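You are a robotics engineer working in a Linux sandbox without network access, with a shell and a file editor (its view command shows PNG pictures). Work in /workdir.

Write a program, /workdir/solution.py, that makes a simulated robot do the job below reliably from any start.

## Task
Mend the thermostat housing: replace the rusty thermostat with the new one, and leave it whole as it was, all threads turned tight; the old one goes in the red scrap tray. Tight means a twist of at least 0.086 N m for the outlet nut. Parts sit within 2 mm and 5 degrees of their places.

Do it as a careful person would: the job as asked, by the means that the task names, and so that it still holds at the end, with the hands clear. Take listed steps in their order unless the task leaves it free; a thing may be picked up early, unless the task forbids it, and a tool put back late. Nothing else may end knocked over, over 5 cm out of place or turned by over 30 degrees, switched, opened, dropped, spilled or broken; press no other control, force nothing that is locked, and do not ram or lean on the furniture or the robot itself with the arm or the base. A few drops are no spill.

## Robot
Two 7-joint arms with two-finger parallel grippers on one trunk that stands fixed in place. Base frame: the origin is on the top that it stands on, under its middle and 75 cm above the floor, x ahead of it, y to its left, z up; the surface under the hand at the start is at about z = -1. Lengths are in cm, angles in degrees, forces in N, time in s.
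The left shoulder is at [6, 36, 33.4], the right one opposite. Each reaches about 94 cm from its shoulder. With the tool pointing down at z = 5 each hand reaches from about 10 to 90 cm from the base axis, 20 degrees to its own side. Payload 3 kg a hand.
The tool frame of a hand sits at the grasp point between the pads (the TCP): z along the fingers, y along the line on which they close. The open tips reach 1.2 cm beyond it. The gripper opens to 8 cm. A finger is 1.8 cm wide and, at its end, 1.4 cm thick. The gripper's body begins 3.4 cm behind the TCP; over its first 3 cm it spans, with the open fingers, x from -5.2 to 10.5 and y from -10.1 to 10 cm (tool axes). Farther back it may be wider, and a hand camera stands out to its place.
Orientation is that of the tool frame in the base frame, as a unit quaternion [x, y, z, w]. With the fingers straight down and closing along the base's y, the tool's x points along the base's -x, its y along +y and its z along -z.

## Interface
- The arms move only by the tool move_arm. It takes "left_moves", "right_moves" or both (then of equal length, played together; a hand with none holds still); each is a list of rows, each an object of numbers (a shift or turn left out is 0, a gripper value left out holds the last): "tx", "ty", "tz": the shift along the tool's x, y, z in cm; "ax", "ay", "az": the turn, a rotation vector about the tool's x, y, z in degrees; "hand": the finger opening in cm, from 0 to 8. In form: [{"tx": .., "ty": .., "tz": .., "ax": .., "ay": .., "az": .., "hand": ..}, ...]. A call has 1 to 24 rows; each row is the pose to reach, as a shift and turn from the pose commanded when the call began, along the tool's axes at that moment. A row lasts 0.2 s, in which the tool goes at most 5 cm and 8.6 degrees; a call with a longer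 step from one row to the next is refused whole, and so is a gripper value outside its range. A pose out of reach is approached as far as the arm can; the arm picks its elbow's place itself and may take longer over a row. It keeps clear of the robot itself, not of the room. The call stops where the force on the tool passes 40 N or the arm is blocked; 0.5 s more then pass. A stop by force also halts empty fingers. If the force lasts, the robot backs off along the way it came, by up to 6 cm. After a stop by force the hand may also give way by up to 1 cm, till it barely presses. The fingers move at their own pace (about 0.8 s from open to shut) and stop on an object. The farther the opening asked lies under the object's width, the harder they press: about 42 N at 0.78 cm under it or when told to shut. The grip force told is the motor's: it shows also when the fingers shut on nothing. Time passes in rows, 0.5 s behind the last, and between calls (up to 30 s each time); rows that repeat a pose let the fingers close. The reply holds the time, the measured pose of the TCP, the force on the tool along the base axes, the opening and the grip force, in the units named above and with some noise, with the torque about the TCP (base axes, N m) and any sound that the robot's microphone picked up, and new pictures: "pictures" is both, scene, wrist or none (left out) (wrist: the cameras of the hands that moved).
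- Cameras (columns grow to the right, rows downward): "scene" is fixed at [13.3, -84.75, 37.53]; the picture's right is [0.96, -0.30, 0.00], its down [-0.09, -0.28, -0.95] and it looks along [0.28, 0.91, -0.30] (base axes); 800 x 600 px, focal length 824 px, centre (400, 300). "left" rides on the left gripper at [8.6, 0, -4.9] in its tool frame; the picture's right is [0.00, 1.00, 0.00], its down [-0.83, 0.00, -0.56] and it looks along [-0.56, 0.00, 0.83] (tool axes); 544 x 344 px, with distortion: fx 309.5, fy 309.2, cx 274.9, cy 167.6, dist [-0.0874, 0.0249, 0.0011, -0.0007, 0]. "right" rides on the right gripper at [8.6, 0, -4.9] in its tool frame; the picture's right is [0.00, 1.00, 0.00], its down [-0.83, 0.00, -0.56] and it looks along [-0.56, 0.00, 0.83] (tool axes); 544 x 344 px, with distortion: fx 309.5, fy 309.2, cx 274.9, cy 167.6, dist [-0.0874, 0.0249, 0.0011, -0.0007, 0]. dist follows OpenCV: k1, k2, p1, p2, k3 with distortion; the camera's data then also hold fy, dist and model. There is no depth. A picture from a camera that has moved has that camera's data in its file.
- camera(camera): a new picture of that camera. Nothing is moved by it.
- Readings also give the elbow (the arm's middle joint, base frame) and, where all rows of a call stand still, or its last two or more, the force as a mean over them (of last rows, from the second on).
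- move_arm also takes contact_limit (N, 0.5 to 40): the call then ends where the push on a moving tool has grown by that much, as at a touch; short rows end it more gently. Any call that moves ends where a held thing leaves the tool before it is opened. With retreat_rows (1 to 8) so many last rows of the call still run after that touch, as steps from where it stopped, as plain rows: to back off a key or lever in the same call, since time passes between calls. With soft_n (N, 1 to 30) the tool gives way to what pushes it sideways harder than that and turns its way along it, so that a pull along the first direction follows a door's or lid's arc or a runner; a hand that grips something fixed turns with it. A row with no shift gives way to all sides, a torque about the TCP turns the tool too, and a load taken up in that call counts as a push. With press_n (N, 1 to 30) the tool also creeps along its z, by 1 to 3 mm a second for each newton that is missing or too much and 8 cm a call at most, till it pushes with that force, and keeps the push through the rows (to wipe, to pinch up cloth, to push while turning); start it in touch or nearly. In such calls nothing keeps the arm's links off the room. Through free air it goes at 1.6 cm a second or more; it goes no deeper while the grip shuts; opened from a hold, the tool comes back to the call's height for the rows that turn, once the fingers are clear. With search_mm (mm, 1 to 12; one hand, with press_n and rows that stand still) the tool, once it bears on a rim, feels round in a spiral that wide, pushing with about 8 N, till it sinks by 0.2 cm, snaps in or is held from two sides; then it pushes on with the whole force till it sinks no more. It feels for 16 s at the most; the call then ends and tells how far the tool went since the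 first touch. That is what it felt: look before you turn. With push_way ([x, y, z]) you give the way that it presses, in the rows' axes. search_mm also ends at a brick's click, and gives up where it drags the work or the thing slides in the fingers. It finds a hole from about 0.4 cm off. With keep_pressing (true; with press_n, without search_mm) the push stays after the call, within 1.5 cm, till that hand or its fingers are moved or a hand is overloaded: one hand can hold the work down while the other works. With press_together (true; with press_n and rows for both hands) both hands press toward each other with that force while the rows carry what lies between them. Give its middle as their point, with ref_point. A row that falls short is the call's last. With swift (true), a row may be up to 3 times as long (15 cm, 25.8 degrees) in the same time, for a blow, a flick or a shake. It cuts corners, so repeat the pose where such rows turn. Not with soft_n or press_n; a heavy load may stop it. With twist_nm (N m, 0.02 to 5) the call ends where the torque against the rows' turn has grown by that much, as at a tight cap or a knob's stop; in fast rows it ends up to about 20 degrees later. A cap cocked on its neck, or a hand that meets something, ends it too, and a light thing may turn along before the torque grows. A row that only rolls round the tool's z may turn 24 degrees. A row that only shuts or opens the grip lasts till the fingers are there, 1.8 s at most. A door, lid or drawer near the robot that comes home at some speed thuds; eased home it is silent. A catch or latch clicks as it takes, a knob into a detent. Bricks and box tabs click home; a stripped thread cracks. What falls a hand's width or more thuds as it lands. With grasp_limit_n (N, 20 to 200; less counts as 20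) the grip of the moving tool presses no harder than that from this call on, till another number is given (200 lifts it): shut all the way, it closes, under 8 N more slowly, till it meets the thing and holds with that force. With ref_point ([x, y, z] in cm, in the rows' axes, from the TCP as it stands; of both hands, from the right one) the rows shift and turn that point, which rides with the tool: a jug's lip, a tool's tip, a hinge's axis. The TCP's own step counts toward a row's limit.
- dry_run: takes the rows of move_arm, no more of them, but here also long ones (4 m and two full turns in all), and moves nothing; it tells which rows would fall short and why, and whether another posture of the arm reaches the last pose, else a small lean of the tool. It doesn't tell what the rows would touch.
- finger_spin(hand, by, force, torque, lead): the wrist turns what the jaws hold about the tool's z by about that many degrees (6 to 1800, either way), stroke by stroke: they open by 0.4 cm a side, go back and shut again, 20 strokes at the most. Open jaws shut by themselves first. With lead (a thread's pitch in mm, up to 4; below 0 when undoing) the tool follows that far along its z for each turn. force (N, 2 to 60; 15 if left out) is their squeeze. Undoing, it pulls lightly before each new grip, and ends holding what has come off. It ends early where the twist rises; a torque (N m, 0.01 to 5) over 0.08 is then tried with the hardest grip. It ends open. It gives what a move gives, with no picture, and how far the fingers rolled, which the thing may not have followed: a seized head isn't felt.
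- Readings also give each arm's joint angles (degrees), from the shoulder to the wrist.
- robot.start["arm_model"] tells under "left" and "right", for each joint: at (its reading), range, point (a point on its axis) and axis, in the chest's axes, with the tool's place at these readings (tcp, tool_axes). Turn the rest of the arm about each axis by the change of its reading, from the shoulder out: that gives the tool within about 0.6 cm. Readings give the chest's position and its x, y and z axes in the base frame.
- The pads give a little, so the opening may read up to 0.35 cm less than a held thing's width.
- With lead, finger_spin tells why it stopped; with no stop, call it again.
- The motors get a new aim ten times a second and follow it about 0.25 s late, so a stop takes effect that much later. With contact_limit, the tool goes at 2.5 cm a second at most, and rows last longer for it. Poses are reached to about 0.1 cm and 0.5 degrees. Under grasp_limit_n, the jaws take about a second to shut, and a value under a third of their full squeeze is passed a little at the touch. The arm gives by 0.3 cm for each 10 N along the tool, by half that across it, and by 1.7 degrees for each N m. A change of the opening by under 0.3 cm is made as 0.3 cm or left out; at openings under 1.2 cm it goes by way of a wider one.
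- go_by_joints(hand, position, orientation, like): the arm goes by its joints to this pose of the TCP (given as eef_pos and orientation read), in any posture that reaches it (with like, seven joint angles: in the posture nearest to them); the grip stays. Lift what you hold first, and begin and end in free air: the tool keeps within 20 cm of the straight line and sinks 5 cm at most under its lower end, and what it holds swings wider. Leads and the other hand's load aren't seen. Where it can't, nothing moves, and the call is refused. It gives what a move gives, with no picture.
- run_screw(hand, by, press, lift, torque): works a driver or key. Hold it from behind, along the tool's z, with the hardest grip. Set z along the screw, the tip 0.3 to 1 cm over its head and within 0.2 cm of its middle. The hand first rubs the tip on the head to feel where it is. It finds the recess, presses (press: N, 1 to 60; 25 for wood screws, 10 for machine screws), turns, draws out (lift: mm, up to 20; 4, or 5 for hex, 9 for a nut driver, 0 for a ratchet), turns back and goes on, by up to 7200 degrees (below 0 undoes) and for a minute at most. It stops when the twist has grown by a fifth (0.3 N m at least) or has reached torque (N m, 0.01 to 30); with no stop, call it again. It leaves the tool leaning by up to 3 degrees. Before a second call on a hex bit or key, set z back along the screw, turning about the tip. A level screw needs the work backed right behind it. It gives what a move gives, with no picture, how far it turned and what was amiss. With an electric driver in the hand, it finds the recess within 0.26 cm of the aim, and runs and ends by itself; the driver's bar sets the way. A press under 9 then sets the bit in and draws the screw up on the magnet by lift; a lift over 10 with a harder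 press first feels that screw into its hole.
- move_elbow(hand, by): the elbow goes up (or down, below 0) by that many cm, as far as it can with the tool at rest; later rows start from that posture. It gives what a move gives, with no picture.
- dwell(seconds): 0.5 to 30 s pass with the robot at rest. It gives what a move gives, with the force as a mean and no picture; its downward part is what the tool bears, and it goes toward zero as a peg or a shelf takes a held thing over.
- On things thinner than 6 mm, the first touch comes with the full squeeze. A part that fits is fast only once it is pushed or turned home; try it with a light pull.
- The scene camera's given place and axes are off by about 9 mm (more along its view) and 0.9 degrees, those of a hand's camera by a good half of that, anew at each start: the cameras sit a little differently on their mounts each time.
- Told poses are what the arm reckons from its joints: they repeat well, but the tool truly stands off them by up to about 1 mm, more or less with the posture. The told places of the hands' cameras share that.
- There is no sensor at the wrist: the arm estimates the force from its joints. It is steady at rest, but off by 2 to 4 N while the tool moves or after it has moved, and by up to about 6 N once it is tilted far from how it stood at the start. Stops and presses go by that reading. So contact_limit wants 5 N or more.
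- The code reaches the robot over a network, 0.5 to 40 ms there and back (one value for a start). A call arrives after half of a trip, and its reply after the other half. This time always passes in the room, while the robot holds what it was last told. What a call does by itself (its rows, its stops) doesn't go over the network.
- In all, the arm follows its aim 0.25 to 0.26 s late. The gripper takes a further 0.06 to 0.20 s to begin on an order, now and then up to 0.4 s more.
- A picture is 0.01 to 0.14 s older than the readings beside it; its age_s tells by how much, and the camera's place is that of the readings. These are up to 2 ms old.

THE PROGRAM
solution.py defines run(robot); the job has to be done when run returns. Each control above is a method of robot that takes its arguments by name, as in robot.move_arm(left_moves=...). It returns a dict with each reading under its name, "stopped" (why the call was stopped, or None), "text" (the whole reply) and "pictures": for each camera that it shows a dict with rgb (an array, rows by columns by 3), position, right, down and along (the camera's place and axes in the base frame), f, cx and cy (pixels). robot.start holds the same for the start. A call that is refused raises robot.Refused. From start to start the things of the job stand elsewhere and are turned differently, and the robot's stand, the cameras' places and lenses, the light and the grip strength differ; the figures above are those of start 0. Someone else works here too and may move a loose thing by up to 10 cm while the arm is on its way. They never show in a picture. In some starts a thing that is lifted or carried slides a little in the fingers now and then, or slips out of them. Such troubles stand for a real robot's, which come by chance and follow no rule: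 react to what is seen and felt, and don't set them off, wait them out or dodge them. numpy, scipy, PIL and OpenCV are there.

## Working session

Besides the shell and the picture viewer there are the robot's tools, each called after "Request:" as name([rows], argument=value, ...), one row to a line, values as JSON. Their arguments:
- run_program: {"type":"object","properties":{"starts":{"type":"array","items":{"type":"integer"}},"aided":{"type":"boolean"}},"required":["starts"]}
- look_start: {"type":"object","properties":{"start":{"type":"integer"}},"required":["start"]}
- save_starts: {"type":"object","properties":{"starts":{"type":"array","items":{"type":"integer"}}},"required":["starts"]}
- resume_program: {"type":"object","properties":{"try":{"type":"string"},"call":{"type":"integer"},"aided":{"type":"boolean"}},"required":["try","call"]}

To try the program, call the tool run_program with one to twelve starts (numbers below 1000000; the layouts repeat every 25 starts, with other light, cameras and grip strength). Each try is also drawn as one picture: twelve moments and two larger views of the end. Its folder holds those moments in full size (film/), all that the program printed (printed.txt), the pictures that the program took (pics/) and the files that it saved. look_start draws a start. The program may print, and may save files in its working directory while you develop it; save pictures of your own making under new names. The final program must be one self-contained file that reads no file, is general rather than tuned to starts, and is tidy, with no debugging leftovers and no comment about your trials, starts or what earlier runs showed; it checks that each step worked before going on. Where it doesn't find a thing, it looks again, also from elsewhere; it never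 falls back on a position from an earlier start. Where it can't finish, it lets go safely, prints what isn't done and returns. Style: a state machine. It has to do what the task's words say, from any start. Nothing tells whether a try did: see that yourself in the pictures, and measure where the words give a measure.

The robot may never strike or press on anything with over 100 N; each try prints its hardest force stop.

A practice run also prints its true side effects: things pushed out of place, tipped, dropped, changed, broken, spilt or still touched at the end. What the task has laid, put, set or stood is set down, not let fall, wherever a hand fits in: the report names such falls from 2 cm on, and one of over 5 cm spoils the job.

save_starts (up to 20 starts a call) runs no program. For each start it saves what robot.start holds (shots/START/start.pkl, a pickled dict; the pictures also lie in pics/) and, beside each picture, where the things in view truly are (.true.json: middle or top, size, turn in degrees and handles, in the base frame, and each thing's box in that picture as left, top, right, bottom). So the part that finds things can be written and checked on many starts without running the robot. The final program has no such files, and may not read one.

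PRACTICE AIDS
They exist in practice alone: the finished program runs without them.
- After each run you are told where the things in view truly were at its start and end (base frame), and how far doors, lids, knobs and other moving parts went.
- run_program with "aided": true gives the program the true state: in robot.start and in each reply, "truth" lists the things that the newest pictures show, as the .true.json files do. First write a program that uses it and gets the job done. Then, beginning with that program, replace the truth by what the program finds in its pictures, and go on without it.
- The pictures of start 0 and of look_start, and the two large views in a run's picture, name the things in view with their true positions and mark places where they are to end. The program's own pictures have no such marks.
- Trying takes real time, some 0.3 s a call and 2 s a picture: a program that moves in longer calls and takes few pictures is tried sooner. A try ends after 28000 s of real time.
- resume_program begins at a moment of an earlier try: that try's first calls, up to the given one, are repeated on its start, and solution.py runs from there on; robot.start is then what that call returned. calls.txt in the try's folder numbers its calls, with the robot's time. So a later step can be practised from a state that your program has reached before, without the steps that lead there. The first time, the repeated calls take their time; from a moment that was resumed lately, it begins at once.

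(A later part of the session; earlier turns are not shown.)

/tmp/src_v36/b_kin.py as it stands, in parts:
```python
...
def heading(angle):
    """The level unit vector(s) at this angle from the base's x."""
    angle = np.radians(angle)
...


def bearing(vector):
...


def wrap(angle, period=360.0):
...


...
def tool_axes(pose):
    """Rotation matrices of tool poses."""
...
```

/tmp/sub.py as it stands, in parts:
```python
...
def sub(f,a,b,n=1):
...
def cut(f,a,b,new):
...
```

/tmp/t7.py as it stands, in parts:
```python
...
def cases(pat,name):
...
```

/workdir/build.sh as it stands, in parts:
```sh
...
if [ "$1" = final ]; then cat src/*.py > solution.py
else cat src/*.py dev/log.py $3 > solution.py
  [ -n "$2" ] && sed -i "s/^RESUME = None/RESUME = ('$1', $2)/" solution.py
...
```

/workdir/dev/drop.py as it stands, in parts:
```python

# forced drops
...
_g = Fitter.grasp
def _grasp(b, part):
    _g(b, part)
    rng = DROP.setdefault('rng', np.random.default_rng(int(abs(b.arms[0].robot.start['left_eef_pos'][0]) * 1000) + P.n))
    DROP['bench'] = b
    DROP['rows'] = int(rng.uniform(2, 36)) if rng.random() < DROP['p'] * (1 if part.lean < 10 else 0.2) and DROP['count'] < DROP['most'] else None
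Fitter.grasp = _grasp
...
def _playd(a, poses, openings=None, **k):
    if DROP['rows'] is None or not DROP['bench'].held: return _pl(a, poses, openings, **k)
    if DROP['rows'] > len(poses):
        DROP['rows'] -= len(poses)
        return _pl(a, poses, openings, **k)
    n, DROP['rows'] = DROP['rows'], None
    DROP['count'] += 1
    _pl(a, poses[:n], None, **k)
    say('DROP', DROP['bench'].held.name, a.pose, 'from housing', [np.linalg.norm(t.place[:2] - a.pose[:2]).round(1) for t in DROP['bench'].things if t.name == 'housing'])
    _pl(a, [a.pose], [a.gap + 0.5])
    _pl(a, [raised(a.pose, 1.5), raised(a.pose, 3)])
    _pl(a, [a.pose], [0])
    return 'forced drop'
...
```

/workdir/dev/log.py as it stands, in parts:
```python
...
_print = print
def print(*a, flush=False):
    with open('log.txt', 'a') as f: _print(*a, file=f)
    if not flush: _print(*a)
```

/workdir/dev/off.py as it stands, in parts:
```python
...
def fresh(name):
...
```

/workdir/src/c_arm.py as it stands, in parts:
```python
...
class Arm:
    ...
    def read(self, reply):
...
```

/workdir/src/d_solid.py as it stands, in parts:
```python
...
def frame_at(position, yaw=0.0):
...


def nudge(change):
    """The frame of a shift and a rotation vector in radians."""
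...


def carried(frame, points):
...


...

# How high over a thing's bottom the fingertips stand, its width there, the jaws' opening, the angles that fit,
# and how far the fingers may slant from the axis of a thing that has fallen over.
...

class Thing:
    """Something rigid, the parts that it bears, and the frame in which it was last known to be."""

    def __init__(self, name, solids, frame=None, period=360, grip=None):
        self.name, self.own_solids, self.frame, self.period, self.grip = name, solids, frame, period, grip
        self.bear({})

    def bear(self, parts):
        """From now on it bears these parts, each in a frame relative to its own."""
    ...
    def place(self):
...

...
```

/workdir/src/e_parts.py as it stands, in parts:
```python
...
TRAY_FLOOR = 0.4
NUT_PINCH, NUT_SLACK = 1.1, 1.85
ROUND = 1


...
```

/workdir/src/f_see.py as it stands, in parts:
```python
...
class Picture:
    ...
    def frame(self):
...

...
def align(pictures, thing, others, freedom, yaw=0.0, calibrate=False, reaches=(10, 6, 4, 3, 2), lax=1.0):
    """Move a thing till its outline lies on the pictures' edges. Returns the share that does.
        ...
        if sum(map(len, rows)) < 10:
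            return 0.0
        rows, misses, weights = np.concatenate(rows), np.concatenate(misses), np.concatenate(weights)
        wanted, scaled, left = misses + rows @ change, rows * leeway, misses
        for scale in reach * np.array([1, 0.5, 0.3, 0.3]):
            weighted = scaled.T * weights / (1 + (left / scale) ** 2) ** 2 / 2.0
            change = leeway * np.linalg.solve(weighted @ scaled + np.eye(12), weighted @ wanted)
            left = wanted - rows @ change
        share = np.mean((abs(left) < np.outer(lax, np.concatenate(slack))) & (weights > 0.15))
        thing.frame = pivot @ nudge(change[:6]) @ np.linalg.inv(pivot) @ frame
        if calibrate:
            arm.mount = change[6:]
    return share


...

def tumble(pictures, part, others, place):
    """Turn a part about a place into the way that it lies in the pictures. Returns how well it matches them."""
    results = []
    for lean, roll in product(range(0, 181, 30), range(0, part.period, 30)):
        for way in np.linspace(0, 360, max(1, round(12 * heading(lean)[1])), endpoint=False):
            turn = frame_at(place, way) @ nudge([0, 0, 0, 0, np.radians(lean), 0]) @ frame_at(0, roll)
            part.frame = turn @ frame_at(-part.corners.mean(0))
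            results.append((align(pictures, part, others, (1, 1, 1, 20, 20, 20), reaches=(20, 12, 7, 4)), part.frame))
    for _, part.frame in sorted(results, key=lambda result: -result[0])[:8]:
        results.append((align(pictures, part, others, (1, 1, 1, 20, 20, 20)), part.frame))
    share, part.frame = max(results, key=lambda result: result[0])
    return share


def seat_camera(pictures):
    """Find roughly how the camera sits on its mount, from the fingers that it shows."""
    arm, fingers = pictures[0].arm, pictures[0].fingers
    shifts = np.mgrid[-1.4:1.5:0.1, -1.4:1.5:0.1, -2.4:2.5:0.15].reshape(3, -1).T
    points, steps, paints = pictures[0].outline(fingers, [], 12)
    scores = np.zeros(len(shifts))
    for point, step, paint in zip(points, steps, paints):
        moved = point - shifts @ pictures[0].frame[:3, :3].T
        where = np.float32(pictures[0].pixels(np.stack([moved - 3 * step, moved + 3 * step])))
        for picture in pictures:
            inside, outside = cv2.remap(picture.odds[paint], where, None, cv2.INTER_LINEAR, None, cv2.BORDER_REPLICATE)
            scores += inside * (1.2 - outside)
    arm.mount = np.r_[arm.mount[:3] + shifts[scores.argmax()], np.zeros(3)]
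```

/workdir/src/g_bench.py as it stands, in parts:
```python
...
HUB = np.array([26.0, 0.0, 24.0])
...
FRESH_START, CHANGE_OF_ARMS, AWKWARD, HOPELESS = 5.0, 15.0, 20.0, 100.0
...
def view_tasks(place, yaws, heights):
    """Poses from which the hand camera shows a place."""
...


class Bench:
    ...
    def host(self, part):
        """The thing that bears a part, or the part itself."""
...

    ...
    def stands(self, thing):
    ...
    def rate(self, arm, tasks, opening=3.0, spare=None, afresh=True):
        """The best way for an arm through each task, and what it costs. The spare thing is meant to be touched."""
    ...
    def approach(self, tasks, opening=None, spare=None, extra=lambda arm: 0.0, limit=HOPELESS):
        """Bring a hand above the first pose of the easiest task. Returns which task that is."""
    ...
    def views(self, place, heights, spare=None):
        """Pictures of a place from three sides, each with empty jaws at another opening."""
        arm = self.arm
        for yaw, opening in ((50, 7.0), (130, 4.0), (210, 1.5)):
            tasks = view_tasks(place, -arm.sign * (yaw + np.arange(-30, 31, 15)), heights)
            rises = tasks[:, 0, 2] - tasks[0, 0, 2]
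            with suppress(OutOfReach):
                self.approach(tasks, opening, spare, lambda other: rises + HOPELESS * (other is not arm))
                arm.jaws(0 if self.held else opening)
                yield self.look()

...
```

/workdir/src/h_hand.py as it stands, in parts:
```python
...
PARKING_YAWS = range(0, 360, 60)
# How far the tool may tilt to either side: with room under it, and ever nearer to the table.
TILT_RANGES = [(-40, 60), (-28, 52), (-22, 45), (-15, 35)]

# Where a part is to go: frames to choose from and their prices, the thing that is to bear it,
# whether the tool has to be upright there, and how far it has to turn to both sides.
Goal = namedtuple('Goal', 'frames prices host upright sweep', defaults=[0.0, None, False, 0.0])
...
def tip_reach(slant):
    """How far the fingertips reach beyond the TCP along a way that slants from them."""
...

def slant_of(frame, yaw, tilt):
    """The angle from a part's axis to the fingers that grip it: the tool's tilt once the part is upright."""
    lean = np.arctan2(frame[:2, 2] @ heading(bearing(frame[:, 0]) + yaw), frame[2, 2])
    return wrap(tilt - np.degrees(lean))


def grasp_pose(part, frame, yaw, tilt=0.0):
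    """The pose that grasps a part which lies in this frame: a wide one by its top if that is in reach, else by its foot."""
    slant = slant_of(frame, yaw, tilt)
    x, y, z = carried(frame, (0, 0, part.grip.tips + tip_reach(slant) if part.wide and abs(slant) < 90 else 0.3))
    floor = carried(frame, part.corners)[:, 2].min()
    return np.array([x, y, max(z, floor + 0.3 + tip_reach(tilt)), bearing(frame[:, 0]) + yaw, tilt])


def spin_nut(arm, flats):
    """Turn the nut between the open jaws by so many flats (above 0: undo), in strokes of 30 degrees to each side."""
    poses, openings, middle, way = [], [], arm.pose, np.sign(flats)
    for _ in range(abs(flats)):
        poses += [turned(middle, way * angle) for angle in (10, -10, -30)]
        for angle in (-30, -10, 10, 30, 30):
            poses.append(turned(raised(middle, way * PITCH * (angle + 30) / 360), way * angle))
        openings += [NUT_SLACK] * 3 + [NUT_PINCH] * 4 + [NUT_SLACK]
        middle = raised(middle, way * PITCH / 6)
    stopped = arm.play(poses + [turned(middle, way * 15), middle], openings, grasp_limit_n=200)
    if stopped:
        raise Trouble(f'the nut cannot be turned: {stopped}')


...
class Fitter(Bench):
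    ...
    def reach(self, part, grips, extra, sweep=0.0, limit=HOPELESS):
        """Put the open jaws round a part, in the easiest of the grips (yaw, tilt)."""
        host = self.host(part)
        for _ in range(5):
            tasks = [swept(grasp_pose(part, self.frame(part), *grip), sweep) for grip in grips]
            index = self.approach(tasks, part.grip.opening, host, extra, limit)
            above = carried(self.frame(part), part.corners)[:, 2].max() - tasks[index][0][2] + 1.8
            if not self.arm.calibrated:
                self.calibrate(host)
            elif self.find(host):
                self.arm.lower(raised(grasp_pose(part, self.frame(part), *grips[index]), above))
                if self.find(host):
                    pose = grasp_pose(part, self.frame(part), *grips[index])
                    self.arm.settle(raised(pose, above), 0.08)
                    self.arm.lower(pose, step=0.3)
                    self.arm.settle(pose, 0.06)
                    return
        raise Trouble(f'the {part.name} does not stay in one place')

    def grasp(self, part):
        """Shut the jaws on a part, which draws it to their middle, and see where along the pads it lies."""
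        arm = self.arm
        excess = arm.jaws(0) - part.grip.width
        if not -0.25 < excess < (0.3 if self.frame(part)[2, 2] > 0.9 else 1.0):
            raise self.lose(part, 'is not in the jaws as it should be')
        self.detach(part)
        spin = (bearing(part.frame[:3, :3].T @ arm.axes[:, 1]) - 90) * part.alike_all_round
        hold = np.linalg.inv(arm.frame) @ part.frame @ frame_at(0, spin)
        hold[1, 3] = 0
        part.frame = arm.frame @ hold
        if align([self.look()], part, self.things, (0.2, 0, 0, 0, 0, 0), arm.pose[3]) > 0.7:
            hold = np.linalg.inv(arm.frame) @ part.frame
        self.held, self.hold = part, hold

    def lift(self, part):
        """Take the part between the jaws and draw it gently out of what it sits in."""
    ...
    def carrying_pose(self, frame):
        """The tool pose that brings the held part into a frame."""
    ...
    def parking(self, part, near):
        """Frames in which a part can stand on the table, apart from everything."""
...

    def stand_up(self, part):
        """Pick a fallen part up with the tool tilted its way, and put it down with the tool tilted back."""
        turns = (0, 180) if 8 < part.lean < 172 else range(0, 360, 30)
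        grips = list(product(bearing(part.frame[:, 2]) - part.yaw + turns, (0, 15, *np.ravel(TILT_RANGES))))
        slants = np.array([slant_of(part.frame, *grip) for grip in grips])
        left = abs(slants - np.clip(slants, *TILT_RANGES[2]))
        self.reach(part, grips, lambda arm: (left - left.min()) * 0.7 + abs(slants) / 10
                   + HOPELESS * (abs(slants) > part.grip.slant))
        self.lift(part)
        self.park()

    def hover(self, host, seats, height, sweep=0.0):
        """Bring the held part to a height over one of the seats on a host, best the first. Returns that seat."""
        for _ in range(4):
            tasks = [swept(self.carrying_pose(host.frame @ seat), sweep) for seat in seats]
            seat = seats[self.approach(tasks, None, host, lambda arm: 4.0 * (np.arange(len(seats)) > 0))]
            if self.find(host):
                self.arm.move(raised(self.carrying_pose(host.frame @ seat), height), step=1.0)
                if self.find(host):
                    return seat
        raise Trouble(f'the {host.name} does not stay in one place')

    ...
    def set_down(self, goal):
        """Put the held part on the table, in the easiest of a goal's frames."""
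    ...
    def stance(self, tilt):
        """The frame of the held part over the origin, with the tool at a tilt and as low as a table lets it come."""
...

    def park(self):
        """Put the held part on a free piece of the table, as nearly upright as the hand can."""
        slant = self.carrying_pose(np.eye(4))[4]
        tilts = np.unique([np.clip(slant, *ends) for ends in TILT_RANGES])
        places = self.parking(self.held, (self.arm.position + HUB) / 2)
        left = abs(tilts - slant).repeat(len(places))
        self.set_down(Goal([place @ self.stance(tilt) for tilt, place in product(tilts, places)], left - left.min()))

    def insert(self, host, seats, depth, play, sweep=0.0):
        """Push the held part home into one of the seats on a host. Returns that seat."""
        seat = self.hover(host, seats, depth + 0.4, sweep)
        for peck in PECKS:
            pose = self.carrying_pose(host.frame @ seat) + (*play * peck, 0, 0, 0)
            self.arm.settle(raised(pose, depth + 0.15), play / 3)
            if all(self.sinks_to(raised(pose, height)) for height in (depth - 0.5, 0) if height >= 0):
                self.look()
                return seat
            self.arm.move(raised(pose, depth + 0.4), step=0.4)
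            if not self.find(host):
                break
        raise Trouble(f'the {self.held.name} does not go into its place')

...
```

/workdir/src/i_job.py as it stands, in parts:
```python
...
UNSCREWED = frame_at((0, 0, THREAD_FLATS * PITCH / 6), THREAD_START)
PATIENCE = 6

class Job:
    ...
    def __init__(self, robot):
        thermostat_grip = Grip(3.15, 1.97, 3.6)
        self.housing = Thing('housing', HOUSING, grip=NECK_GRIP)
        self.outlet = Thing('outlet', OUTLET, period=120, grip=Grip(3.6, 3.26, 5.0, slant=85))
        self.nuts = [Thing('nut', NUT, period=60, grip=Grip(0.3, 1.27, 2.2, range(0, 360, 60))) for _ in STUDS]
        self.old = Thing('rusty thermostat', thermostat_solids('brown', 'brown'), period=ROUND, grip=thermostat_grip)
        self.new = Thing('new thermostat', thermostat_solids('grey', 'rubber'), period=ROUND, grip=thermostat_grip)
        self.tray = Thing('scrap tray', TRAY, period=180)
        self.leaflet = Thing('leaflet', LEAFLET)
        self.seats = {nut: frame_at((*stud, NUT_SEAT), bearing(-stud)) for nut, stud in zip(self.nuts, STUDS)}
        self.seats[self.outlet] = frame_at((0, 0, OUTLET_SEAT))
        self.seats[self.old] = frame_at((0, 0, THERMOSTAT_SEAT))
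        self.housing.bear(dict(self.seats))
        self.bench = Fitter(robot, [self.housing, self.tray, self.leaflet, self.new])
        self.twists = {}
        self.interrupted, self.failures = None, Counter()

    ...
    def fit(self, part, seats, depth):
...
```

```bash
cd /workdir && cat > /tmp/e.py <<'E'
exec(open('/tmp/sub.py').read())
f='src/f_see.py'
sub(f,"np.outer(lax, np.concatenate(slack))","lax * np.concatenate(slack)")
cut(f,'def tumble(','def seat_camera','''def tumble(pictures, part, others, place):
    """Turn a part about a place into the way that it lies in the pictures. Returns how well it matches them."""
    leans, sway = (range(0, 181, 30), 20) if part.wide else (NUT_RESTS, 2)
    freedom, rough, fine = (1, 1, 1, sway, sway, 20), [], []
    for lean, roll in product(leans, range(0, part.period, 30)):
        for way in np.linspace(0, 360, max(1, round(12 * heading(lean)[1])), endpoint=False):
            turn = frame_at(place, way) @ nudge([0, 0, 0, 0, np.radians(lean), 0]) @ frame_at(0, roll)
            part.frame = turn @ frame_at(-part.corners.mean(0))
            rough.append((align(pictures, part, others, freedom, reaches=(16, 10, 6, 4)), part.frame))
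    for _, part.frame in sorted(rough, key=lambda result: -result[0])[:10]:
        fine.append((align(pictures, part, others, freedom, reaches=(6, 4, 3, 2, 2), lax=0.35), part.frame))
    _, part.frame = max(fine, key=lambda result: result[0])
    return align(pictures, part, others, freedom, reaches=[2])


''')
sub('src/e_parts.py','NUT_PINCH, NUT_SLACK = 1.1, 1.85\n','NUT_PINCH, NUT_SLACK = 1.1, 1.85\nNUT_RESTS = (0, 98, 180)\n')
cut('src/d_solid.py','# How high over a thing','class Thing','''# How high over a thing's bottom the fingertips stand, its width there, the jaws' opening, and the angles that fit.
Grip = namedtuple('Grip', 'tips width opening yaws tilts', defaults=[range(0, 360, 20), (0, -15, 15, -28, 30, 42, 52)])


''')
sub('src/i_job.py',', slant=85','')
f='src/h_hand.py'
cut(f,'def slant_of','def spin_nut','''def grasp_pose(part, frame, yaw, tilt=0.0):
    """The pose that grasps a part in this frame: a wide one by its top if the hand is on that side, else by its foot."""
    yaw = bearing(frame[:, 0]) + yaw
    slant = wrap(tilt - np.degrees(np.arctan2(frame[:2, 2] @ heading(yaw), frame[2, 2])))
    x, y, z = carried(frame, (0, 0, part.grip.tips + tip_reach(slant) if part.wide and abs(slant) < 90 else 0.3))
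    floor = carried(frame, part.corners)[:, 2].min()
    return np.array([x, y, max(z, floor + 0.3 + tip_reach(tilt)), yaw, tilt])


''')
cut(f,'# How far the tool may tilt','# Where a part is to go','''# The tilts of the tool with which a fallen part is stood up; close over the table only the middle ones are possible.
ROCKING = np.array([-40, -28, -22, -12, 0, 15, 30, 38, 45, 52, 60])

''')
cut(f,'    def stand_up','    def hover','''    def stand_up(self, part):
        """Pick a fallen part up with the tool tilted its way, and put it down with the tool tilted back."""
        grips = list(product(bearing(part.frame[:, 2]) - part.yaw + np.arange(0, 360, 22.5), ROCKING))
        x, y, z = (part.frame[:3, 2] @ tool_axes([grasp_pose(part, part.frame, *grip) for grip in grips])).T
        slants, skews = np.degrees(np.arctan2(x, -z)), np.degrees(np.arcsin(abs(y) - 1e-9))
        costs = abs(slants - np.clip(slants, -22, 45)) / 2 + abs(slants) / 10 + skews / 2
        if part.wide:
            costs += HOPELESS * ((skews > 25) | (abs(slants) > 88) & (part.lean < 120))
        self.reach(part, grips, lambda arm: costs - costs.min())
        self.lift(part)
        self.park()

''')
cut(f,'    def park(','    def insert','''    def park(self):
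        """Put the held part on a free piece of the table: upright, or else lying so that it can be stood up next."""
        part, slant = self.held, self.carrying_pose(np.eye(4))[4]
        tilts = [slant] if abs(slant) < 20 else [slant, *ROCKING]
        places = self.parking(part, (self.arm.position + HUB) / 2)
        frames = np.concatenate([places @ self.stance(tilt) for tilt in tilts])
        prices = np.degrees(np.arccos(np.clip(frames[:, 2, 2], -1, 1)))
        if prices.min() > 15:
            regrips = np.array([[(*frame[:2, 3], self.table + 3, bearing(frame[:, 2]), 45)] for frame in frames])
            prices += np.minimum(self.rate(self.arm, regrips)[0], AWKWARD)
        self.set_down(Goal(frames, prices - prices.min()))

''')
sub(f,'''        host = self.host(part)
        for _ in range(5):''','''        host = self.host(part)
        opening = part.grip.opening + 0.7 * (not self.stands(host))
        for _ in range(5):''')
sub(f,"self.approach(tasks, part.grip.opening, host, extra, limit)","self.approach(tasks, opening, host, extra, limit)")
sub(f,"if not -0.25 < excess < (0.3 if self.frame(part)[2, 2] > 0.9 else 1.0):","if not -0.3 < excess < (0.3 if self.stands(self.host(part)) else 1.0):")
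sub(f,'''        hold[1, 3] = 0
''','''        if part.wide:
            hold[:3, :3] = Rotation.align_vectors(hold[:3, 2] * (1, 0, 1), hold[:3, 2])[0].as_matrix() @ hold[:3, :3]
        hold[1, 3] = -hold[1, 2] * part.corners[:, 2].max() / 2
''')
sub('src/i_job.py','PATIENCE = 6','PATIENCE = 8')
E
python /tmp/e.py
cat > /tmp/t8.py <<'E'
__name__='x'; exec(open('/tmp/t7.py').read())
for name in sys.argv[2:]:
  for run,n,ps,T,at,t in cases(sys.argv[1],name):
    part=fresh(name); s=tumble(ps,part,T,at)
    print(f"{run[9:]} {n} t{t and t.get('tilt',0)} {s:.2f} {part.lean:.0f}",t and carried(part.frame,np.array((0,0,part.corners[:,2].max()/2)))-t['centre'])
E
export OMP_NUM_THREADS=1 OPENBLAS_NUM_THREADS=1; python /tmp/t8.py '037*' nut 'rusty thermostat' outlet; awk '$1>=145 && $1<=179' runs/037_start209/log.txt | grep "approach\|likely" | cut -c1-170
```

```text
204 270 t0 0.98 0 [ 0.   -0.03 -0.06]
205 207 t0 0.97 1 [ 0.01 -0.02 -0.05]
205 298 t0 0.99 1 [ 0.03 -0.05 -0.05]
209 179 t180 0.94 179 [-0.03 -0.05  0.16]
209 235 t180 0.80 179 [-0.    0.03  0.12]
215 150 t96 0.82 99 [-0.03  0.04  0.05]
215 208 t96 0.79 97 [0.02 0.14 0.07]
215 271 t0 0.97 1 [-0.08 -0.01 -0.08]
215 363 t100 0.87 98 [0.01 0.11 0.02]
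205 378 t65 0.77 66 [-0.   -0.16 -0.16]
205 429 t143 0.92 143 [ 0.   -0.16 -0.2 ]
205 477 t180 0.92 176 [ 0.01 -0.08 -0.09]
205 527 t65 0.90 66 [ 0.07 -0.14 -0.05]
205 585 t65 0.92 65 [ 0.01 -0.11 -0.14]
204 557 t0 0.18 103 [-1.14 -5.54 -5.35]
204 572 t0 0.83 0 [-0.58 -1.06 -0.07]
 145    344    TROUBLE in approach the left arm stopped: stopped in row 7 (left hand): the held thing left the tool; the commanded pose is now the measured one l24 l36
 152    352   approach left [ 17.79   3.65  21.64 -20.     0.  ] cost l2 q [ 53. -27.  19. 163.  12.  42.  41.]
 157    357   approach left [  28.14    7.94   21.64 -115.      0.  ] cost l2 q [ 60. -23.  -9. 161.  -5.  41. -59.]
 162    362   approach left [  32.53    1.05   21.64 -180.      0.  ] cost l1 q [  71.   -9.  -18.  147.   -4.   41. -124.]
 164    362   likely_places nut 3 [25.61  2.01  0.45] [19.53  3.67 10.41] [30.04  1.73  8.2 ] [27.82  6.98 10.13] true ([33.0, 3.0, 0.2], 0) ([25.4, 2.1, 0.2], 180) ([19.
 167    368   approach left [ 25.87   0.54  13.34 -80.     0.  ] cost l1 q [ 69.  -1.  -8. 155.  -0.  26. -19.]
 172    371   approach left [  25.35    0.54   13.34 -100.      0.  ] cost l0 q [ 69.  -1.  -8. 156.  -0.  25. -38.]
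 177    377   approach left [  24.56    3.06   13.34 -225.      0.  ] cost l1 q [  80.   -5.  -21.  160.   -4.   24. -162.]
 179    378   likely_places nut 3 [25.83  1.95  0.67] true ([33.0, 3.0, 0.2], 0) ([25.4, 2.1, 0.2], 180) ([19.7, -15.2, 7.4], 0)
```

```bash
cd /workdir && cat > /tmp/e.py <<'E'
exec(open('/tmp/sub.py').read())
f='src/h_hand.py'
sub(f,"np.arcsin(abs(y) - 1e-9)","np.arctan2(abs(y), np.hypot(x, z))")
sub(f,"        tilts = [slant] if abs(slant) < 20 else [slant, *ROCKING]\n","""        tilts = sorted({np.clip(slant, ROCKING[0], ROCKING[-1]), *ROCKING}, key=lambda tilt: abs(tilt - slant))
""")
sub(f,"for tilt in tilts])\n        prices","for tilt in tilts[:1 if abs(slant) < 20 else 5]])\n        prices")
f='src/g_bench.py'
sub(f,'''            tasks = view_tasks(place, -arm.sign * (yaw + np.arange(-30, 31, 15)), heights)
            rises = tasks[:, 0, 2] - tasks[0, 0, 2]
''','''            tasks = view_tasks(place, -arm.sign * (yaw + np.arange(-30, 31, 15)), heights)
            prices = tasks[:, 0, 2] - tasks[0, 0, 2] + abs(tasks[:, 0, 3] + arm.sign * yaw) / 15
''')
sub(f,"rises + HOPELESS","prices + HOPELESS")
sub('dev/drop.py','most=7','most=6')
sub('dev/drop.py',"[np.linalg.norm(t.place[:2] - a.pose[:2]).round(1) for","*[np.linalg.norm(t.place[:2] - a.pose[:2]).round(1) for")
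sub('dev/drop.py',"(1 if part.lean < 10 else 0.2)","(part.lean < 10)")
sub('dev/log.py',"    if not flush: _print(*a)","    if not flush and a[0].startswith(('Done', 'Not', 'Trace')): _print(*a)")
E
python /tmp/e.py; ./build.sh "" "" dev/drop.py
```

```text
1876 solution.py
```

Request:
run_program(starts=[205,215,209,210,211,300,301,302,303,306,308,319], aided=true)

```text
start 205: the program ran to its end; ended at 1960 s after 1300 calls; force stops 0; side effects: none; picture: runs/038_start205/film.png
truly, at the start (base frame, cm): thermostat housing middle [18.1, 12.6, 3.4], turned -154.0 degrees; new thermostat middle [10.3, -10.1, 1.3], turned -71.0 degrees; water outlet middle [19.3, 11.1, 7.5], turned -154.0 degrees; outlet nut middle [20.9, 7.7, 7.0], turned -154.0 degrees; outlet nut middle [21.6, 16.4, 7.0], turned -154.0 degrees; outlet nut middle [13.8, 12.6, 7.0], turned -154.0 degrees; rusty thermostat middle [18.8, 12.2, 3.5], turned -154.0 degrees; scrap top [29.1, 39.6, -0.3], turned -105.0 degrees; leaflet middle [44.5, -4.2, 12.5], turned -107.0 degrees; red scrap tray middle [29.1, 39.6, 0.8], turned -105.0 degrees
truly, at the end (base frame, cm): thermostat housing middle [18.0, 12.5, 3.4], turned -154.0 degrees; new thermostat middle [18.7, 12.0, 3.5], turned 75.0 degrees; water outlet middle [17.4, 12.2, 7.5], turned 86.0 degrees; outlet nut middle [20.9, 7.6, 7.0], turned -39.0 degrees; outlet nut middle [21.4, 16.2, 7.0], turned 80.0 degrees; outlet nut middle [13.7, 12.4, 7.0], turned 51.0 degrees; rusty thermostat middle [28.6, 37.6, 1.7], turned -95.0 degrees; scrap top [29.1, 39.6, -0.3], turned -105.0 degrees; leaflet middle [44.5, -4.2, 12.5], turned -107.0 degrees
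Done. Twists of the nuts: 0.24 N m, 0.22 N m, 0.24 N m

start 215: the program ran to its end; ended at 933 s after 531 calls; force stops 0; side effects: none; picture: runs/038_start215/film.png
truly, at the start (base frame, cm): thermostat housing middle [9.4, -20.1, 3.9], turned -67.0 degrees; water outlet middle [10.9, -18.9, 7.9], turned -67.0 degrees; outlet nut middle [14.4, -17.5, 7.4], turned -67.0 degrees; outlet nut middle [5.8, -16.4, 7.4], turned -67.0 degrees; outlet nut middle [9.2, -24.4, 7.4], turned -67.0 degrees; rusty thermostat middle [9.8, -19.4, 4.0], turned -67.0 degrees; scrap top [21.1, 7.2, 0.1], turned -102.0 degrees; leaflet middle [44.0, -22.3, 13.0], turned -95.0 degrees; red scrap tray middle [21.1, 7.2, 1.2], turned -102.0 degrees
truly, at the end (base frame, cm): thermostat housing middle [22.8, -14.6, 3.9], turned -45.0 degrees; new thermostat middle [27.0, -3.4, 1.9], turned -42.0 degrees; water outlet middle [42.4, 24.1, 2.7], turned 30.0 degrees; outlet nut middle [36.3, 7.0, 0.3], turned -117.0 degrees; outlet nut middle [31.1, 3.0, 0.3], turned 90.0 degrees; outlet nut middle [25.9, -22.4, 0.3], turned 3.0 degrees; rusty thermostat middle [20.7, 5.5, 2.2], turned -52.0 degrees; scrap top [21.1, 7.2, 0.1], turned -102.0 degrees; red scrap tray middle [21.1, 7.2, 1.2], turned -102.0 degrees; leaflet middle [44.0, -22.3, 13.0], turned -95.0 degrees
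Not done: seating the new thermostat, refitting the outlet, tightening the nuts, putting the housing back

start 209: the program ran to its end; ended at 272 s after 142 calls; force stops 0; side effects: none; picture: runs/038_start209/film.png
truly, at the start (base frame, cm): thermostat housing middle [21.9, -11.5, 3.8], turned -99.0 degrees; water outlet middle [23.8, -11.3, 7.8], turned -99.0 degrees; outlet nut middle [27.6, -11.9, 7.4], turned -99.0 degrees; outlet nut middle [20.8, -6.5, 7.4], turned -99.0 degrees; outlet nut middle [19.5, -15.1, 7.4], turned -99.0 degrees; scrap top [24.8, 16.0, 0.0], turned -99.0 degrees; leaflet middle [48.5, -13.6, 12.9], turned -91.0 degrees; red scrap tray middle [24.8, 16.0, 1.1], turned -99.0 degrees
truly, at the end (base frame, cm): thermostat housing middle [21.9, -11.6, 3.8], turned -98.0 degrees; new thermostat middle [9.5, -22.5, 1.7], turned -90.0 degrees; water outlet middle [23.9, -11.4, 7.8], turned -98.0 degrees; outlet nut middle [29.2, -7.6, 1.2], turned 82.0 degrees; outlet nut middle [20.8, -6.6, 7.4], turned -98.0 degrees; outlet nut middle [19.6, -15.2, 7.4], turned -98.0 degrees; scrap top [24.8, 16.0, 0.0], turned -99.0 degrees; leaflet middle [48.5, -13.6, 12.9], turned -91.0 degrees; red scrap tray middle [24.8, 16.0, 1.1], turned -99.0 degrees
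Not done: scrapping the rusty thermostat, seating the new thermostat, refitting the outlet, tightening the nuts

start 210: the program ran to its end; ended at 872 s after 470 calls; force stops 0; side effects: th old was dropped, not set down; picture: runs/038_start210/film.png
truly, at the start (base frame, cm): thermostat housing middle [10.4, 17.0, 3.4], turned -31.0 degrees; new thermostat middle [15.1, -2.2, 1.3], turned -39.0 degrees; water outlet middle [10.9, 18.8, 7.5], turned -31.0 degrees; outlet nut middle [12.9, 22.1, 7.0], turned -31.0 degrees; outlet nut middle [5.3, 17.8, 7.0], turned -31.0 degrees; outlet nut middle [12.8, 13.4, 7.0], turned -31.0 degrees; rusty thermostat middle [10.3, 17.8, 3.5], turned -31.0 degrees; scrap top [22.1, 38.9, -0.3], turned -92.0 degrees; leaflet middle [49.5, 12.5, 12.5], turned -83.0 degrees; red scrap tray middle [22.1, 38.9, 0.8], turned -92.0 degrees
truly, at the end (base frame, cm): thermostat housing middle [28.9, 11.3, 3.4], turned -27.0 degrees; new thermostat middle [15.1, -2.2, 1.3], turned -39.0 degrees; water outlet middle [42.2, -23.9, 2.3], turned -90.0 degrees; outlet nut middle [32.0, -3.0, -0.2], turned 90.0 degrees; outlet nut middle [12.9, 10.5, -0.2], turned -74.0 degrees; outlet nut middle [31.0, -9.0, -0.2], turned 128.0 degrees; rusty thermostat middle [19.2, -5.8, 1.5], turned 161.0 degrees; scrap top [22.1, 38.9, -0.3], turned -92.0 degrees; leaflet middle [49.5, 12.5, 12.5], turned -83.0 degrees
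Not done: scrapping the rusty thermostat, seating the new thermostat, refitting the outlet, tightening the nuts, putting the housing back

start 211: the program ran to its end; ended at 903 s after 505 calls; force stops 0; side effects: th old was dropped, not set down; picture: runs/038_start211/film.png
truly, at the start (base frame, cm): thermostat housing middle [22.2, -18.7, 3.2], turned -42.0 degrees; new thermostat middle [7.0, -11.3, 1.2], turned -28.0 degrees; water outlet middle [23.1, -17.0, 7.3], turned -42.0 degrees; outlet nut middle [25.6, -14.2, 6.8], turned -42.0 degrees; outlet nut middle [17.4, -16.9, 6.8], turned -42.0 degrees; outlet nut middle [23.9, -22.7, 6.8], turned -42.0 degrees; scrap top [21.3, 19.6, -0.5], turned -93.0 degrees; leaflet middle [45.1, -4.1, 12.3], turned -90.0 degrees
truly, at the end (base frame, cm): thermostat housing middle [23.9, -15.8, 3.2], turned -40.0 degrees; new thermostat middle [7.0, -11.3, 1.2], turned -28.0 degrees; water outlet middle [38.6, 33.1, 2.1], turned 89.0 degrees; outlet nut middle [25.0, -2.0, -0.4], turned 150.0 degrees; outlet nut middle [30.0, 2.9, -0.4], turned 91.0 degrees; outlet nut middle [18.9, -1.0, -0.4], turned 91.0 degrees; rusty thermostat middle [23.0, 9.6, 1.3], turned 171.0 degrees; scrap top [21.3, 19.6, -0.5], turned -93.0 degrees; leaflet middle [45.1, -4.1, 12.3], turned -90.0 degrees; red scrap tray middle [21.3, 19.6, 0.6], turned -93.0 degrees
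Not done: scrapping the rusty thermostat, seating the new thermostat, refitting the outlet, tightening the nuts, putting the housing back

start 300: the program ran to its end; ended at 334 s after 185 calls; force stops 1, the hardest at 43 N; side effects: none; picture: runs/038_start300/film.png
truly, at the start (base frame, cm): thermostat housing middle [20.7, -6.7, 3.9], turned -86.0 degrees; new thermostat middle [22.6, -26.7, 1.8], turned 70.0 degrees; water outlet middle [22.5, -6.2, 7.9], turned -86.0 degrees; outlet nut middle [26.3, -5.9, 7.5], turned -86.0 degrees; outlet nut middle [18.5, -2.1, 7.5], turned -86.0 degrees; outlet nut middle [19.1, -10.7, 7.5], turned -86.0 degrees; scrap top [17.3, 9.8, 0.1], turned -78.0 degrees; leaflet middle [49.9, -9.6, 13.0], turned -67.0 degrees
truly, at the end (base frame, cm): thermostat housing middle [24.6, -9.6, 3.9], turned -85.0 degrees; new thermostat middle [22.6, -26.7, 1.8], turned 70.0 degrees; water outlet middle [26.4, -9.0, 7.9], turned -85.0 degrees; outlet nut middle [35.0, -9.4, 0.5], turned 99.0 degrees; outlet nut middle [22.3, -5.0, 7.5], turned -85.0 degrees; outlet nut middle [23.0, -13.6, 7.5], turned -85.0 degrees; scrap top [17.3, 9.8, 0.1], turned -78.0 degrees; leaflet middle [49.9, -9.6, 13.0], turned -67.0 degrees; red scrap tray middle [17.3, 9.8, 1.2], turned -78.0 degrees
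Not done: scrapping the rusty thermostat, seating the new thermostat, refitting the outlet, tightening the nuts, putting the housing back

start 301: the program ran to its end; ended at 1246 s after 669 calls; force stops 0; side effects: none; picture: runs/038_start301/film.png
truly, at the start (base frame, cm): thermostat housing middle [20.0, -12.0, 3.9], turned -72.0 degrees; new thermostat middle [33.2, -25.9, 1.8], turned 172.0 degrees; water outlet middle [21.6, -11.0, 7.9], turned -72.0 degrees; outlet nut middle [25.2, -9.8, 7.5], turned -72.0 degrees; outlet nut middle [16.7, -8.1, 7.5], turned -72.0 degrees; outlet nut middle [19.5, -16.3, 7.5], turned -72.0 degrees; scrap top [15.0, 21.2, 0.1], turned -80.0 degrees; leaflet middle [50.0, -8.7, 13.0], turned -75.0 degrees
truly, at the end (base frame, cm): thermostat housing middle [20.0, -12.0, 3.9], turned -70.0 degrees; new thermostat middle [33.2, -25.9, 1.8], turned 172.0 degrees; water outlet middle [21.6, -11.0, 7.9], turned -70.0 degrees; outlet nut middle [30.9, -1.0, 0.3], turned -150.0 degrees; outlet nut middle [25.5, 1.1, 0.5], turned -24.0 degrees; outlet nut middle [19.6, -16.3, 7.5], turned -70.0 degrees; scrap top [15.0, 21.2, 0.1], turned -80.0 degrees; leaflet middle [50.0, -8.7, 13.0], turned -75.0 degrees
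Not done: scrapping the rusty thermostat, seating the new thermostat, refitting the outlet, tightening the nuts

start 302: the program ran to its end; ended at 1121 s after 443 calls; force stops 0; side effects: none; picture: runs/038_start302/film.png
truly, at the start (base frame, cm): thermostat housing middle [19.2, -11.5, 4.1], turned -105.0 degrees; new thermostat middle [22.9, -30.5, 2.0], turned 130.0 degrees; water outlet middle [21.1, -11.6, 8.2], turned -105.0 degrees; outlet nut middle [24.7, -12.6, 7.7], turned -105.0 degrees; outlet nut middle [18.6, -6.4, 7.7], turned -105.0 degrees; outlet nut middle [16.4, -14.8, 7.7], turned -105.0 degrees; scrap top [19.8, 11.5, 0.4], turned -87.0 degrees; leaflet middle [47.7, -26.1, 13.2], turned -80.0 degrees
truly, at the end (base frame, cm): thermostat housing middle [19.3, -11.5, 4.1], turned -104.0 degrees; new thermostat middle [22.9, -30.5, 2.0], turned 130.0 degrees; water outlet middle [21.3, -11.6, 8.2], turned -104.0 degrees; outlet nut middle [31.1, 1.1, 0.5], turned 30.0 degrees; outlet nut middle [39.0, 3.9, 0.5], turned 31.0 degrees; outlet nut middle [18.9, -15.8, 1.5], turned -16.0 degrees; scrap top [19.8, 11.5, 0.4], turned -87.0 degrees; red scrap tray middle [19.8, 11.5, 1.5], turned -87.0 degrees; leaflet middle [47.7, -26.1, 13.2], turned -80.0 degrees
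Not done: scrapping the rusty thermostat, seating the new thermostat, refitting the outlet, tightening the nuts

start 303: the program ran to its end; ended at 2016 s after 1368 calls; force stops 0; side effects: none; picture: runs/038_start303/film.png
truly, at the start (base frame, cm): thermostat housing middle [11.6, 15.7, 3.2], turned -48.0 degrees; new thermostat middle [16.4, -3.9, 1.1], turned -3.0 degrees; water outlet middle [12.7, 17.3, 7.3], turned -48.0 degrees; outlet nut middle [15.5, 19.8, 6.8], turned -48.0 degrees; outlet nut middle [7.1, 18.1, 6.8], turned -48.0 degrees; outlet nut middle [12.8, 11.6, 6.8], turned -48.0 degrees; rusty thermostat middle [11.8, 16.5, 3.3], turned -48.0 degrees; scrap top [25.7, 36.3, -0.5], turned -96.0 degrees; leaflet middle [51.0, 16.9, 12.3], turned -84.0 degrees; red scrap tray middle [25.7, 36.3, 0.6], turned -96.0 degrees
truly, at the end (base frame, cm): thermostat housing middle [11.7, 15.6, 3.2], turned -48.0 degrees; new thermostat middle [11.9, 16.5, 3.3], turned -88.0 degrees; water outlet middle [10.7, 16.8, 7.3], turned 72.0 degrees; outlet nut middle [15.6, 19.7, 6.8], turned 10.0 degrees; outlet nut middle [7.1, 18.0, 6.8], turned -80.0 degrees; outlet nut middle [12.9, 11.5, 6.8], turned 99.0 degrees; rusty thermostat middle [25.5, 34.3, 1.5], turned 54.0 degrees; scrap top [25.7, 36.3, -0.5], turned -96.0 degrees; leaflet middle [51.0, 16.9, 12.3], turned -84.0 degrees
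Done. Twists of the nuts: 0.21 N m, 0.11 N m, 0.13 N m

start 306: the program ran to its end; ended at 865 s after 480 calls; force stops 9, the hardest at 118 N; side effects: none; picture: runs/038_start306/film.png
truly, at the start (base frame, cm): thermostat housing middle [7.6, -14.6, 3.7], turned -22.0 degrees; new thermostat middle [26.5, -10.4, 1.7], turned -109.0 degrees; water outlet middle [7.9, -12.7, 7.8], turned -22.0 degrees; outlet nut middle [2.5, -14.5, 7.3], turned -22.0 degrees; scrap top [11.4, 13.3, 0.0], turned -81.0 degrees; leaflet middle [44.8, -17.0, 12.9], turned -87.0 degrees
truly, at the end (base frame, cm): thermostat housing middle [26.7, 12.4, 3.7], turned -45.0 degrees; new thermostat middle [26.5, -10.4, 1.7], turned -109.0 degrees; water outlet middle [38.7, 25.8, 2.6], turned 114.0 degrees; outlet nut middle [41.0, 20.0, 0.1], turned -30.0 degrees; outlet nut middle [24.0, 1.0, 0.1], turned -31.0 degrees; outlet nut middle [44.0, 11.9, 0.1], turned -150.0 degrees; rusty thermostat middle [26.9, 13.2, 3.9], turned -45.0 degrees; scrap top [11.4, 13.3, 0.0], turned -81.0 degrees; leaflet middle [44.8, -17.0, 12.9], turned -87.0 degrees; red scrap tray middle [11.4, 13.3, 1.1], turned -81.0 degrees
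Not done: scrapping the rusty thermostat, seating the new thermostat, refitting the outlet, tightening the nuts, putting the housing back

start 308: the program ran to its end; ended at 373 s after 224 calls; force stops 1, the hardest at 42 N; side effects: none; picture: runs/038_start308/film.png
truly, at the start (base frame, cm): thermostat housing middle [20.3, -2.4, 4.0], turned -116.0 degrees; new thermostat middle [11.7, -22.4, 1.9], turned 146.0 degrees; water outlet middle [22.2, -2.8, 8.1], turned -116.0 degrees; outlet nut middle [25.6, -4.5, 7.6], turned -116.0 degrees; outlet nut middle [20.8, 2.7, 7.6], turned -116.0 degrees; outlet nut middle [17.0, -5.1, 7.6], turned -116.0 degrees; scrap top [19.6, 18.7, 0.3], turned -88.0 degrees; leaflet middle [44.7, 0.2, 13.1], turned -85.0 degrees; red scrap tray middle [19.6, 18.7, 1.4], turned -88.0 degrees
truly, at the end (base frame, cm): thermostat housing middle [24.2, -4.2, 4.0], turned -115.0 degrees; new thermostat middle [11.7, -22.4, 1.9], turned 146.0 degrees; water outlet middle [26.1, -4.6, 8.1], turned -115.0 degrees; outlet nut middle [28.4, -9.7, 1.4], turned 2.0 degrees; outlet nut middle [24.6, 0.9, 7.6], turned -115.0 degrees; outlet nut middle [20.9, -6.9, 7.6], turned -115.0 degrees; scrap top [19.6, 18.7, 0.3], turned -88.0 degrees; leaflet middle [44.7, 0.2, 13.1], turned -85.0 degrees; red scrap tray middle [19.6, 18.7, 1.4], turned -88.0 degrees
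Not done: scrapping the rusty thermostat, seating the new thermostat, refitting the outlet, tightening the nuts, putting the housing back

start 319: the program ran to its end; ended at 2266 s after 1513 calls; force stops 0; side effects: none; picture: runs/038_start319/film.png
truly, at the start (base frame, cm): thermostat housing middle [16.3, 13.7, 3.2], turned -68.0 degrees; new thermostat middle [20.6, -4.9, 1.1], turned 59.0 degrees; water outlet middle [17.8, 14.7, 7.3], turned -68.0 degrees; outlet nut middle [21.3, 16.1, 6.8], turned -68.0 degrees; outlet nut middle [12.8, 17.4, 6.8], turned -68.0 degrees; outlet nut middle [16.0, 9.4, 6.8], turned -68.0 degrees; rusty thermostat middle [16.7, 14.3, 3.3], turned -68.0 degrees; scrap top [27.3, 36.6, -0.5], turned -101.0 degrees; leaflet middle [48.7, -5.7, 12.3], turned -100.0 degrees; red scrap tray middle [27.3, 36.6, 0.6], turned -101.0 degrees
truly, at the end (base frame, cm): thermostat housing middle [16.2, 13.6, 3.2], turned -69.0 degrees; new thermostat middle [16.8, 14.2, 3.3], turned -159.0 degrees; water outlet middle [17.8, 14.7, 7.3], turned -68.0 degrees; outlet nut middle [21.3, 16.1, 6.8], turned 138.0 degrees; outlet nut middle [12.8, 17.3, 6.8], turned -165.0 degrees; outlet nut middle [15.9, 9.3, 6.8], turned -38.0 degrees; rusty thermostat middle [27.4, 36.6, 1.5], turned 49.0 degrees; scrap top [27.3, 36.6, -0.5], turned -101.0 degrees; leaflet middle [48.7, -5.7, 12.3], turned -100.0 degrees
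Done. Twists of the nuts: 0.13 N m, 0.13 N m, 0.22 N m
```

```bash
cd /workdir; grep -n "DROP\|!! \|=====" runs/038_start306/log.txt | sed "s,head pan[^|]*| ,,; s,; the commanded.*,,; s,  *, ,g" | cut -c1-150 | tail -32; n=$(grep -n "passed its limit" runs/038_start306/log.txt | head -1 | cut -d: -f1); sed -n "$((n-32)),$((n+8))p" runs/038_start306/log.txt | sed "s,head pan[^|]*| ,,; s,; the commanded.*,,; s,  *, ,g" | cut -c1-170
```

```text
119: 303 620 remove_outlet ========= cpu 34
127: 319 640 DROP outlet [ 39.3 26.17 13.62 105. 0.12] from housing 18.0
130: 322 643 recover ========= cpu 37
133: 324 644 recover ========= cpu 37
134: 326 646 search ========= cpu 37
137: 340 663 !! move_arm stops so far: 1, the hardest at 93 N | stopped in row 7 (right hand): the force on the tool passed its limit at 93 N (the rea
140: 340 663 recover ========= cpu 38
141: 342 665 search ========= cpu 38
145: 358 689 !! move_arm stops so far: 2, the hardest at 93 N | stopped in row 23 (right hand): the force on the tool passed its limit at 40 N (the re
148: 358 689 recover ========= cpu 38
149: 360 691 search ========= cpu 38
152: 374 711 !! move_arm stops so far: 3, the hardest at 118 N | stopped in row 7 (right hand): the force on the tool passed its limit at 118 N (the r
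155: 374 711 recover ========= cpu 39
156: 376 713 search ========= cpu 39
159: 390 733 !! move_arm stops so far: 4, the hardest at 118 N | stopped in row 7 (right hand): the force on the tool passed its limit at 94 N (the re
162: 390 733 recover ========= cpu 39
163: 392 735 search ========= cpu 39
166: 407 758 !! move_arm stops so far: 5, the hardest at 118 N | stopped in row 7 (right hand): the force on the tool passed its limit at 94 N (the re
169: 407 758 recover ========= cpu 39
170: 409 760 search ========= cpu 40
174: 425 784 !! move_arm stops so far: 6, the hardest at 118 N | stopped in row 24 (right hand): the force on the tool passed its limit at 42 N (the r
177: 425 784 recover ========= cpu 40
178: 427 786 search ========= cpu 40
181: 441 806 !! move_arm stops so far: 7, the hardest at 118 N | stopped in row 7 (right hand): the force on the tool passed its limit at 97 N (the re
184: 441 806 recover ========= cpu 41
185: 443 809 search ========= cpu 41
188: 457 828 !! move_arm stops so far: 8, the hardest at 118 N | stopped in row 7 (right hand): the force on the tool passed its limit at 89 N (the re
191: 457 828 recover ========= cpu 41
192: 459 831 search ========= cpu 41
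195: 474 854 !! move_arm stops so far: 9, the hardest at 118 N | stopped in row 7 (right hand): the force on the tool passed its limit at 109 N (the r
198: 474 854 recover ========= cpu 42
199: 474 854 give_up ========= cpu 42
 263 485 wrench_nut 30 0.0 err [-0.02 0.06 0.26] -29.7 tilt 0 hyaw [-45.0]
 268 512 sees housing True 0.9 [26.88 13.28 -0.41] 44.27 err [0.03 0.03 0.09] -0.7 tilt 0
 273 538 sees housing True 0.9 [26.88 13.22 -0.41] 44.88 err [0.04 0.07 0.09] -0.1 tilt 0
 278 567 sees housing True 0.89 [26.85 13.18 -0.41] 45.03 err [0.01 0.03 0.09] 0.0 tilt 0
 283 592 sees housing True 0.91 [26.86 13.16 -0.41] 44.86 err [0.01 0.01 0.09] -0.1 tilt 0
 287 597 go [ 0.04 0.04 -0.1 ] F [ 0.7 -0.5 1.7] 1.26
 288 598 go [0. 0.04 0.12] F [-0.5 -2.5 7.4] 1.26
 290 599 grasp nut 1.26 29.2 [ 0.14 -0. 1.64] F [-0.6 -2.7 6.9]
 292 600 check_hold nut 1.0 gap 1.26 fit [ 0.14 -0. 1.41] [ 0. 0. -0.] hold [ 0.14 -0. 1.64] SLID err [-0.01 0.01 -0.02] -0.7 tilt 0
 295 608 approach right [ 44.07 11.88 13.2 -60. -0.03] cost r17 r39 q [ 97. 39. -49. 112. 40. 48. 86.]
 296 608 check_hold nut 0.98 gap 1.26 fit [ 0.14 -0. 1.39] [ 0. -0. 0.] hold [ 0.14 -0. 1.41] err [-0.05 -0. -0.05] -1.0 tilt 0
 298 614 check_hold nut 0.98 gap 1.26 fit [ 0.14 -0. 1.4 ] [ 0. -0. 0.] hold [ 0.14 -0. 1.41] err [0. 0.04 0. ] -0.5 tilt 0
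 299 616 go [-0. -0.04 0.15] F [-0.8 -2.2 5.5] 1.26
 303 620 sees nut True 0.94 [43.99 11.97 -0.4 ] -60.13 err [-0.01 0.07 0.05] -0.1 tilt 0
 303 620 remove_outlet ========= cpu 34
 306 624 approach right [ 26.86 13.16 13.29 -55.14 0. ] cost l2 r2 r4 r1 l18 q [121. 27. -53. 129. 35. 39. 98.]
 307 624 sees housing True 0.91 [26.9 13.16 -0.41] 44.61 err [0.06 0.01 0.09] -0.4 tilt 0
 309 626 sees housing True 0.91 [26.85 13.2 -0.41] 44.6 err [0. 0.05 0.09] -0.4 tilt 0
 310 626 settle [ 0.01 -0.02 -0.07] [-0.03 0.2 ] F [ 0.2 -1.1 1.2]
 312 630 settle [ 0.02 0.03 -0.07] [-0.03 0.2 ] F [ 0.8 -2. 0.4]
 314 631 grasp outlet 3.19 28.9 [-0.02 -0. 4.72] F [-0.9 -2.4 0.3]
 316 633 check_hold outlet 0.8 gap 3.19 fit [-0.06 0.03 4.72] [-0.3 -0.4 -0.6] hold [-0.02 -0. 4.72] err [-0.03 0.04 -0.03] -0.4 tilt 0
 319 640 DROP outlet [ 39.3 26.17 13.62 105. 0.12] from housing 18.0
 322 643 TROUBLE in approach the right arm stopped: forced drop r8 r18
REMOVE_OUTLET: the right arm stopped: forced drop
 322 643 recover ========= cpu 37
 324 644 TROUBLE in check_hold the outlet has slipped out of the fingers
RECOVER: the outlet has slipped out of the fingers
 324 644 recover ========= cpu 37
 326 646 search ========= cpu 37
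 329 649 approach right [34.49 20.3 21.59 50. 0. ] cost r0 q [ 90. 24. -30. 107. 15. 52. 4.]
 334 654 approach right [ 44.26 20.3 21.59 130. 0. ] cost r1 q [ 71. 31. -18. 94. 11. 57. -80.]
 340 663 !! move_arm stops so far: 1, the hardest at 93 N | stopped in row 7 (right hand): the force on the tool passed its limit at 93 N (the readings are from after the
 340 663 TROUBLE in approach the right arm stopped: stopped in row 7 (right hand): the force on the tool passed its limit at 93 N (the readings are from after the stop)
SEARCH: the right arm stopped: stopped in row 7 (right hand): the force on the tool passed its limit at 93 N (the readings are from after the stop)
 340 663 recover ========= cpu 38
 342 665 search ========= cpu 38
 345 671 approach right [ 30.15 15.13 21.59 -310. 0. ] cost r2 q [130. 28. -69. 121. 34. 53. -8.]
 350 676 approach right [ 44.26 20.3 21.59 -230. 0. ] cost r1 q [ 91. 38. -44. 93. 29. 61. -91.]
 352 677 take_up right
 358 689 !! move_arm stops so far: 2, the hardest at 93 N | stopped in row 23 (right hand): the force on the tool passed its limit at 40 N (the readings are from after th
```

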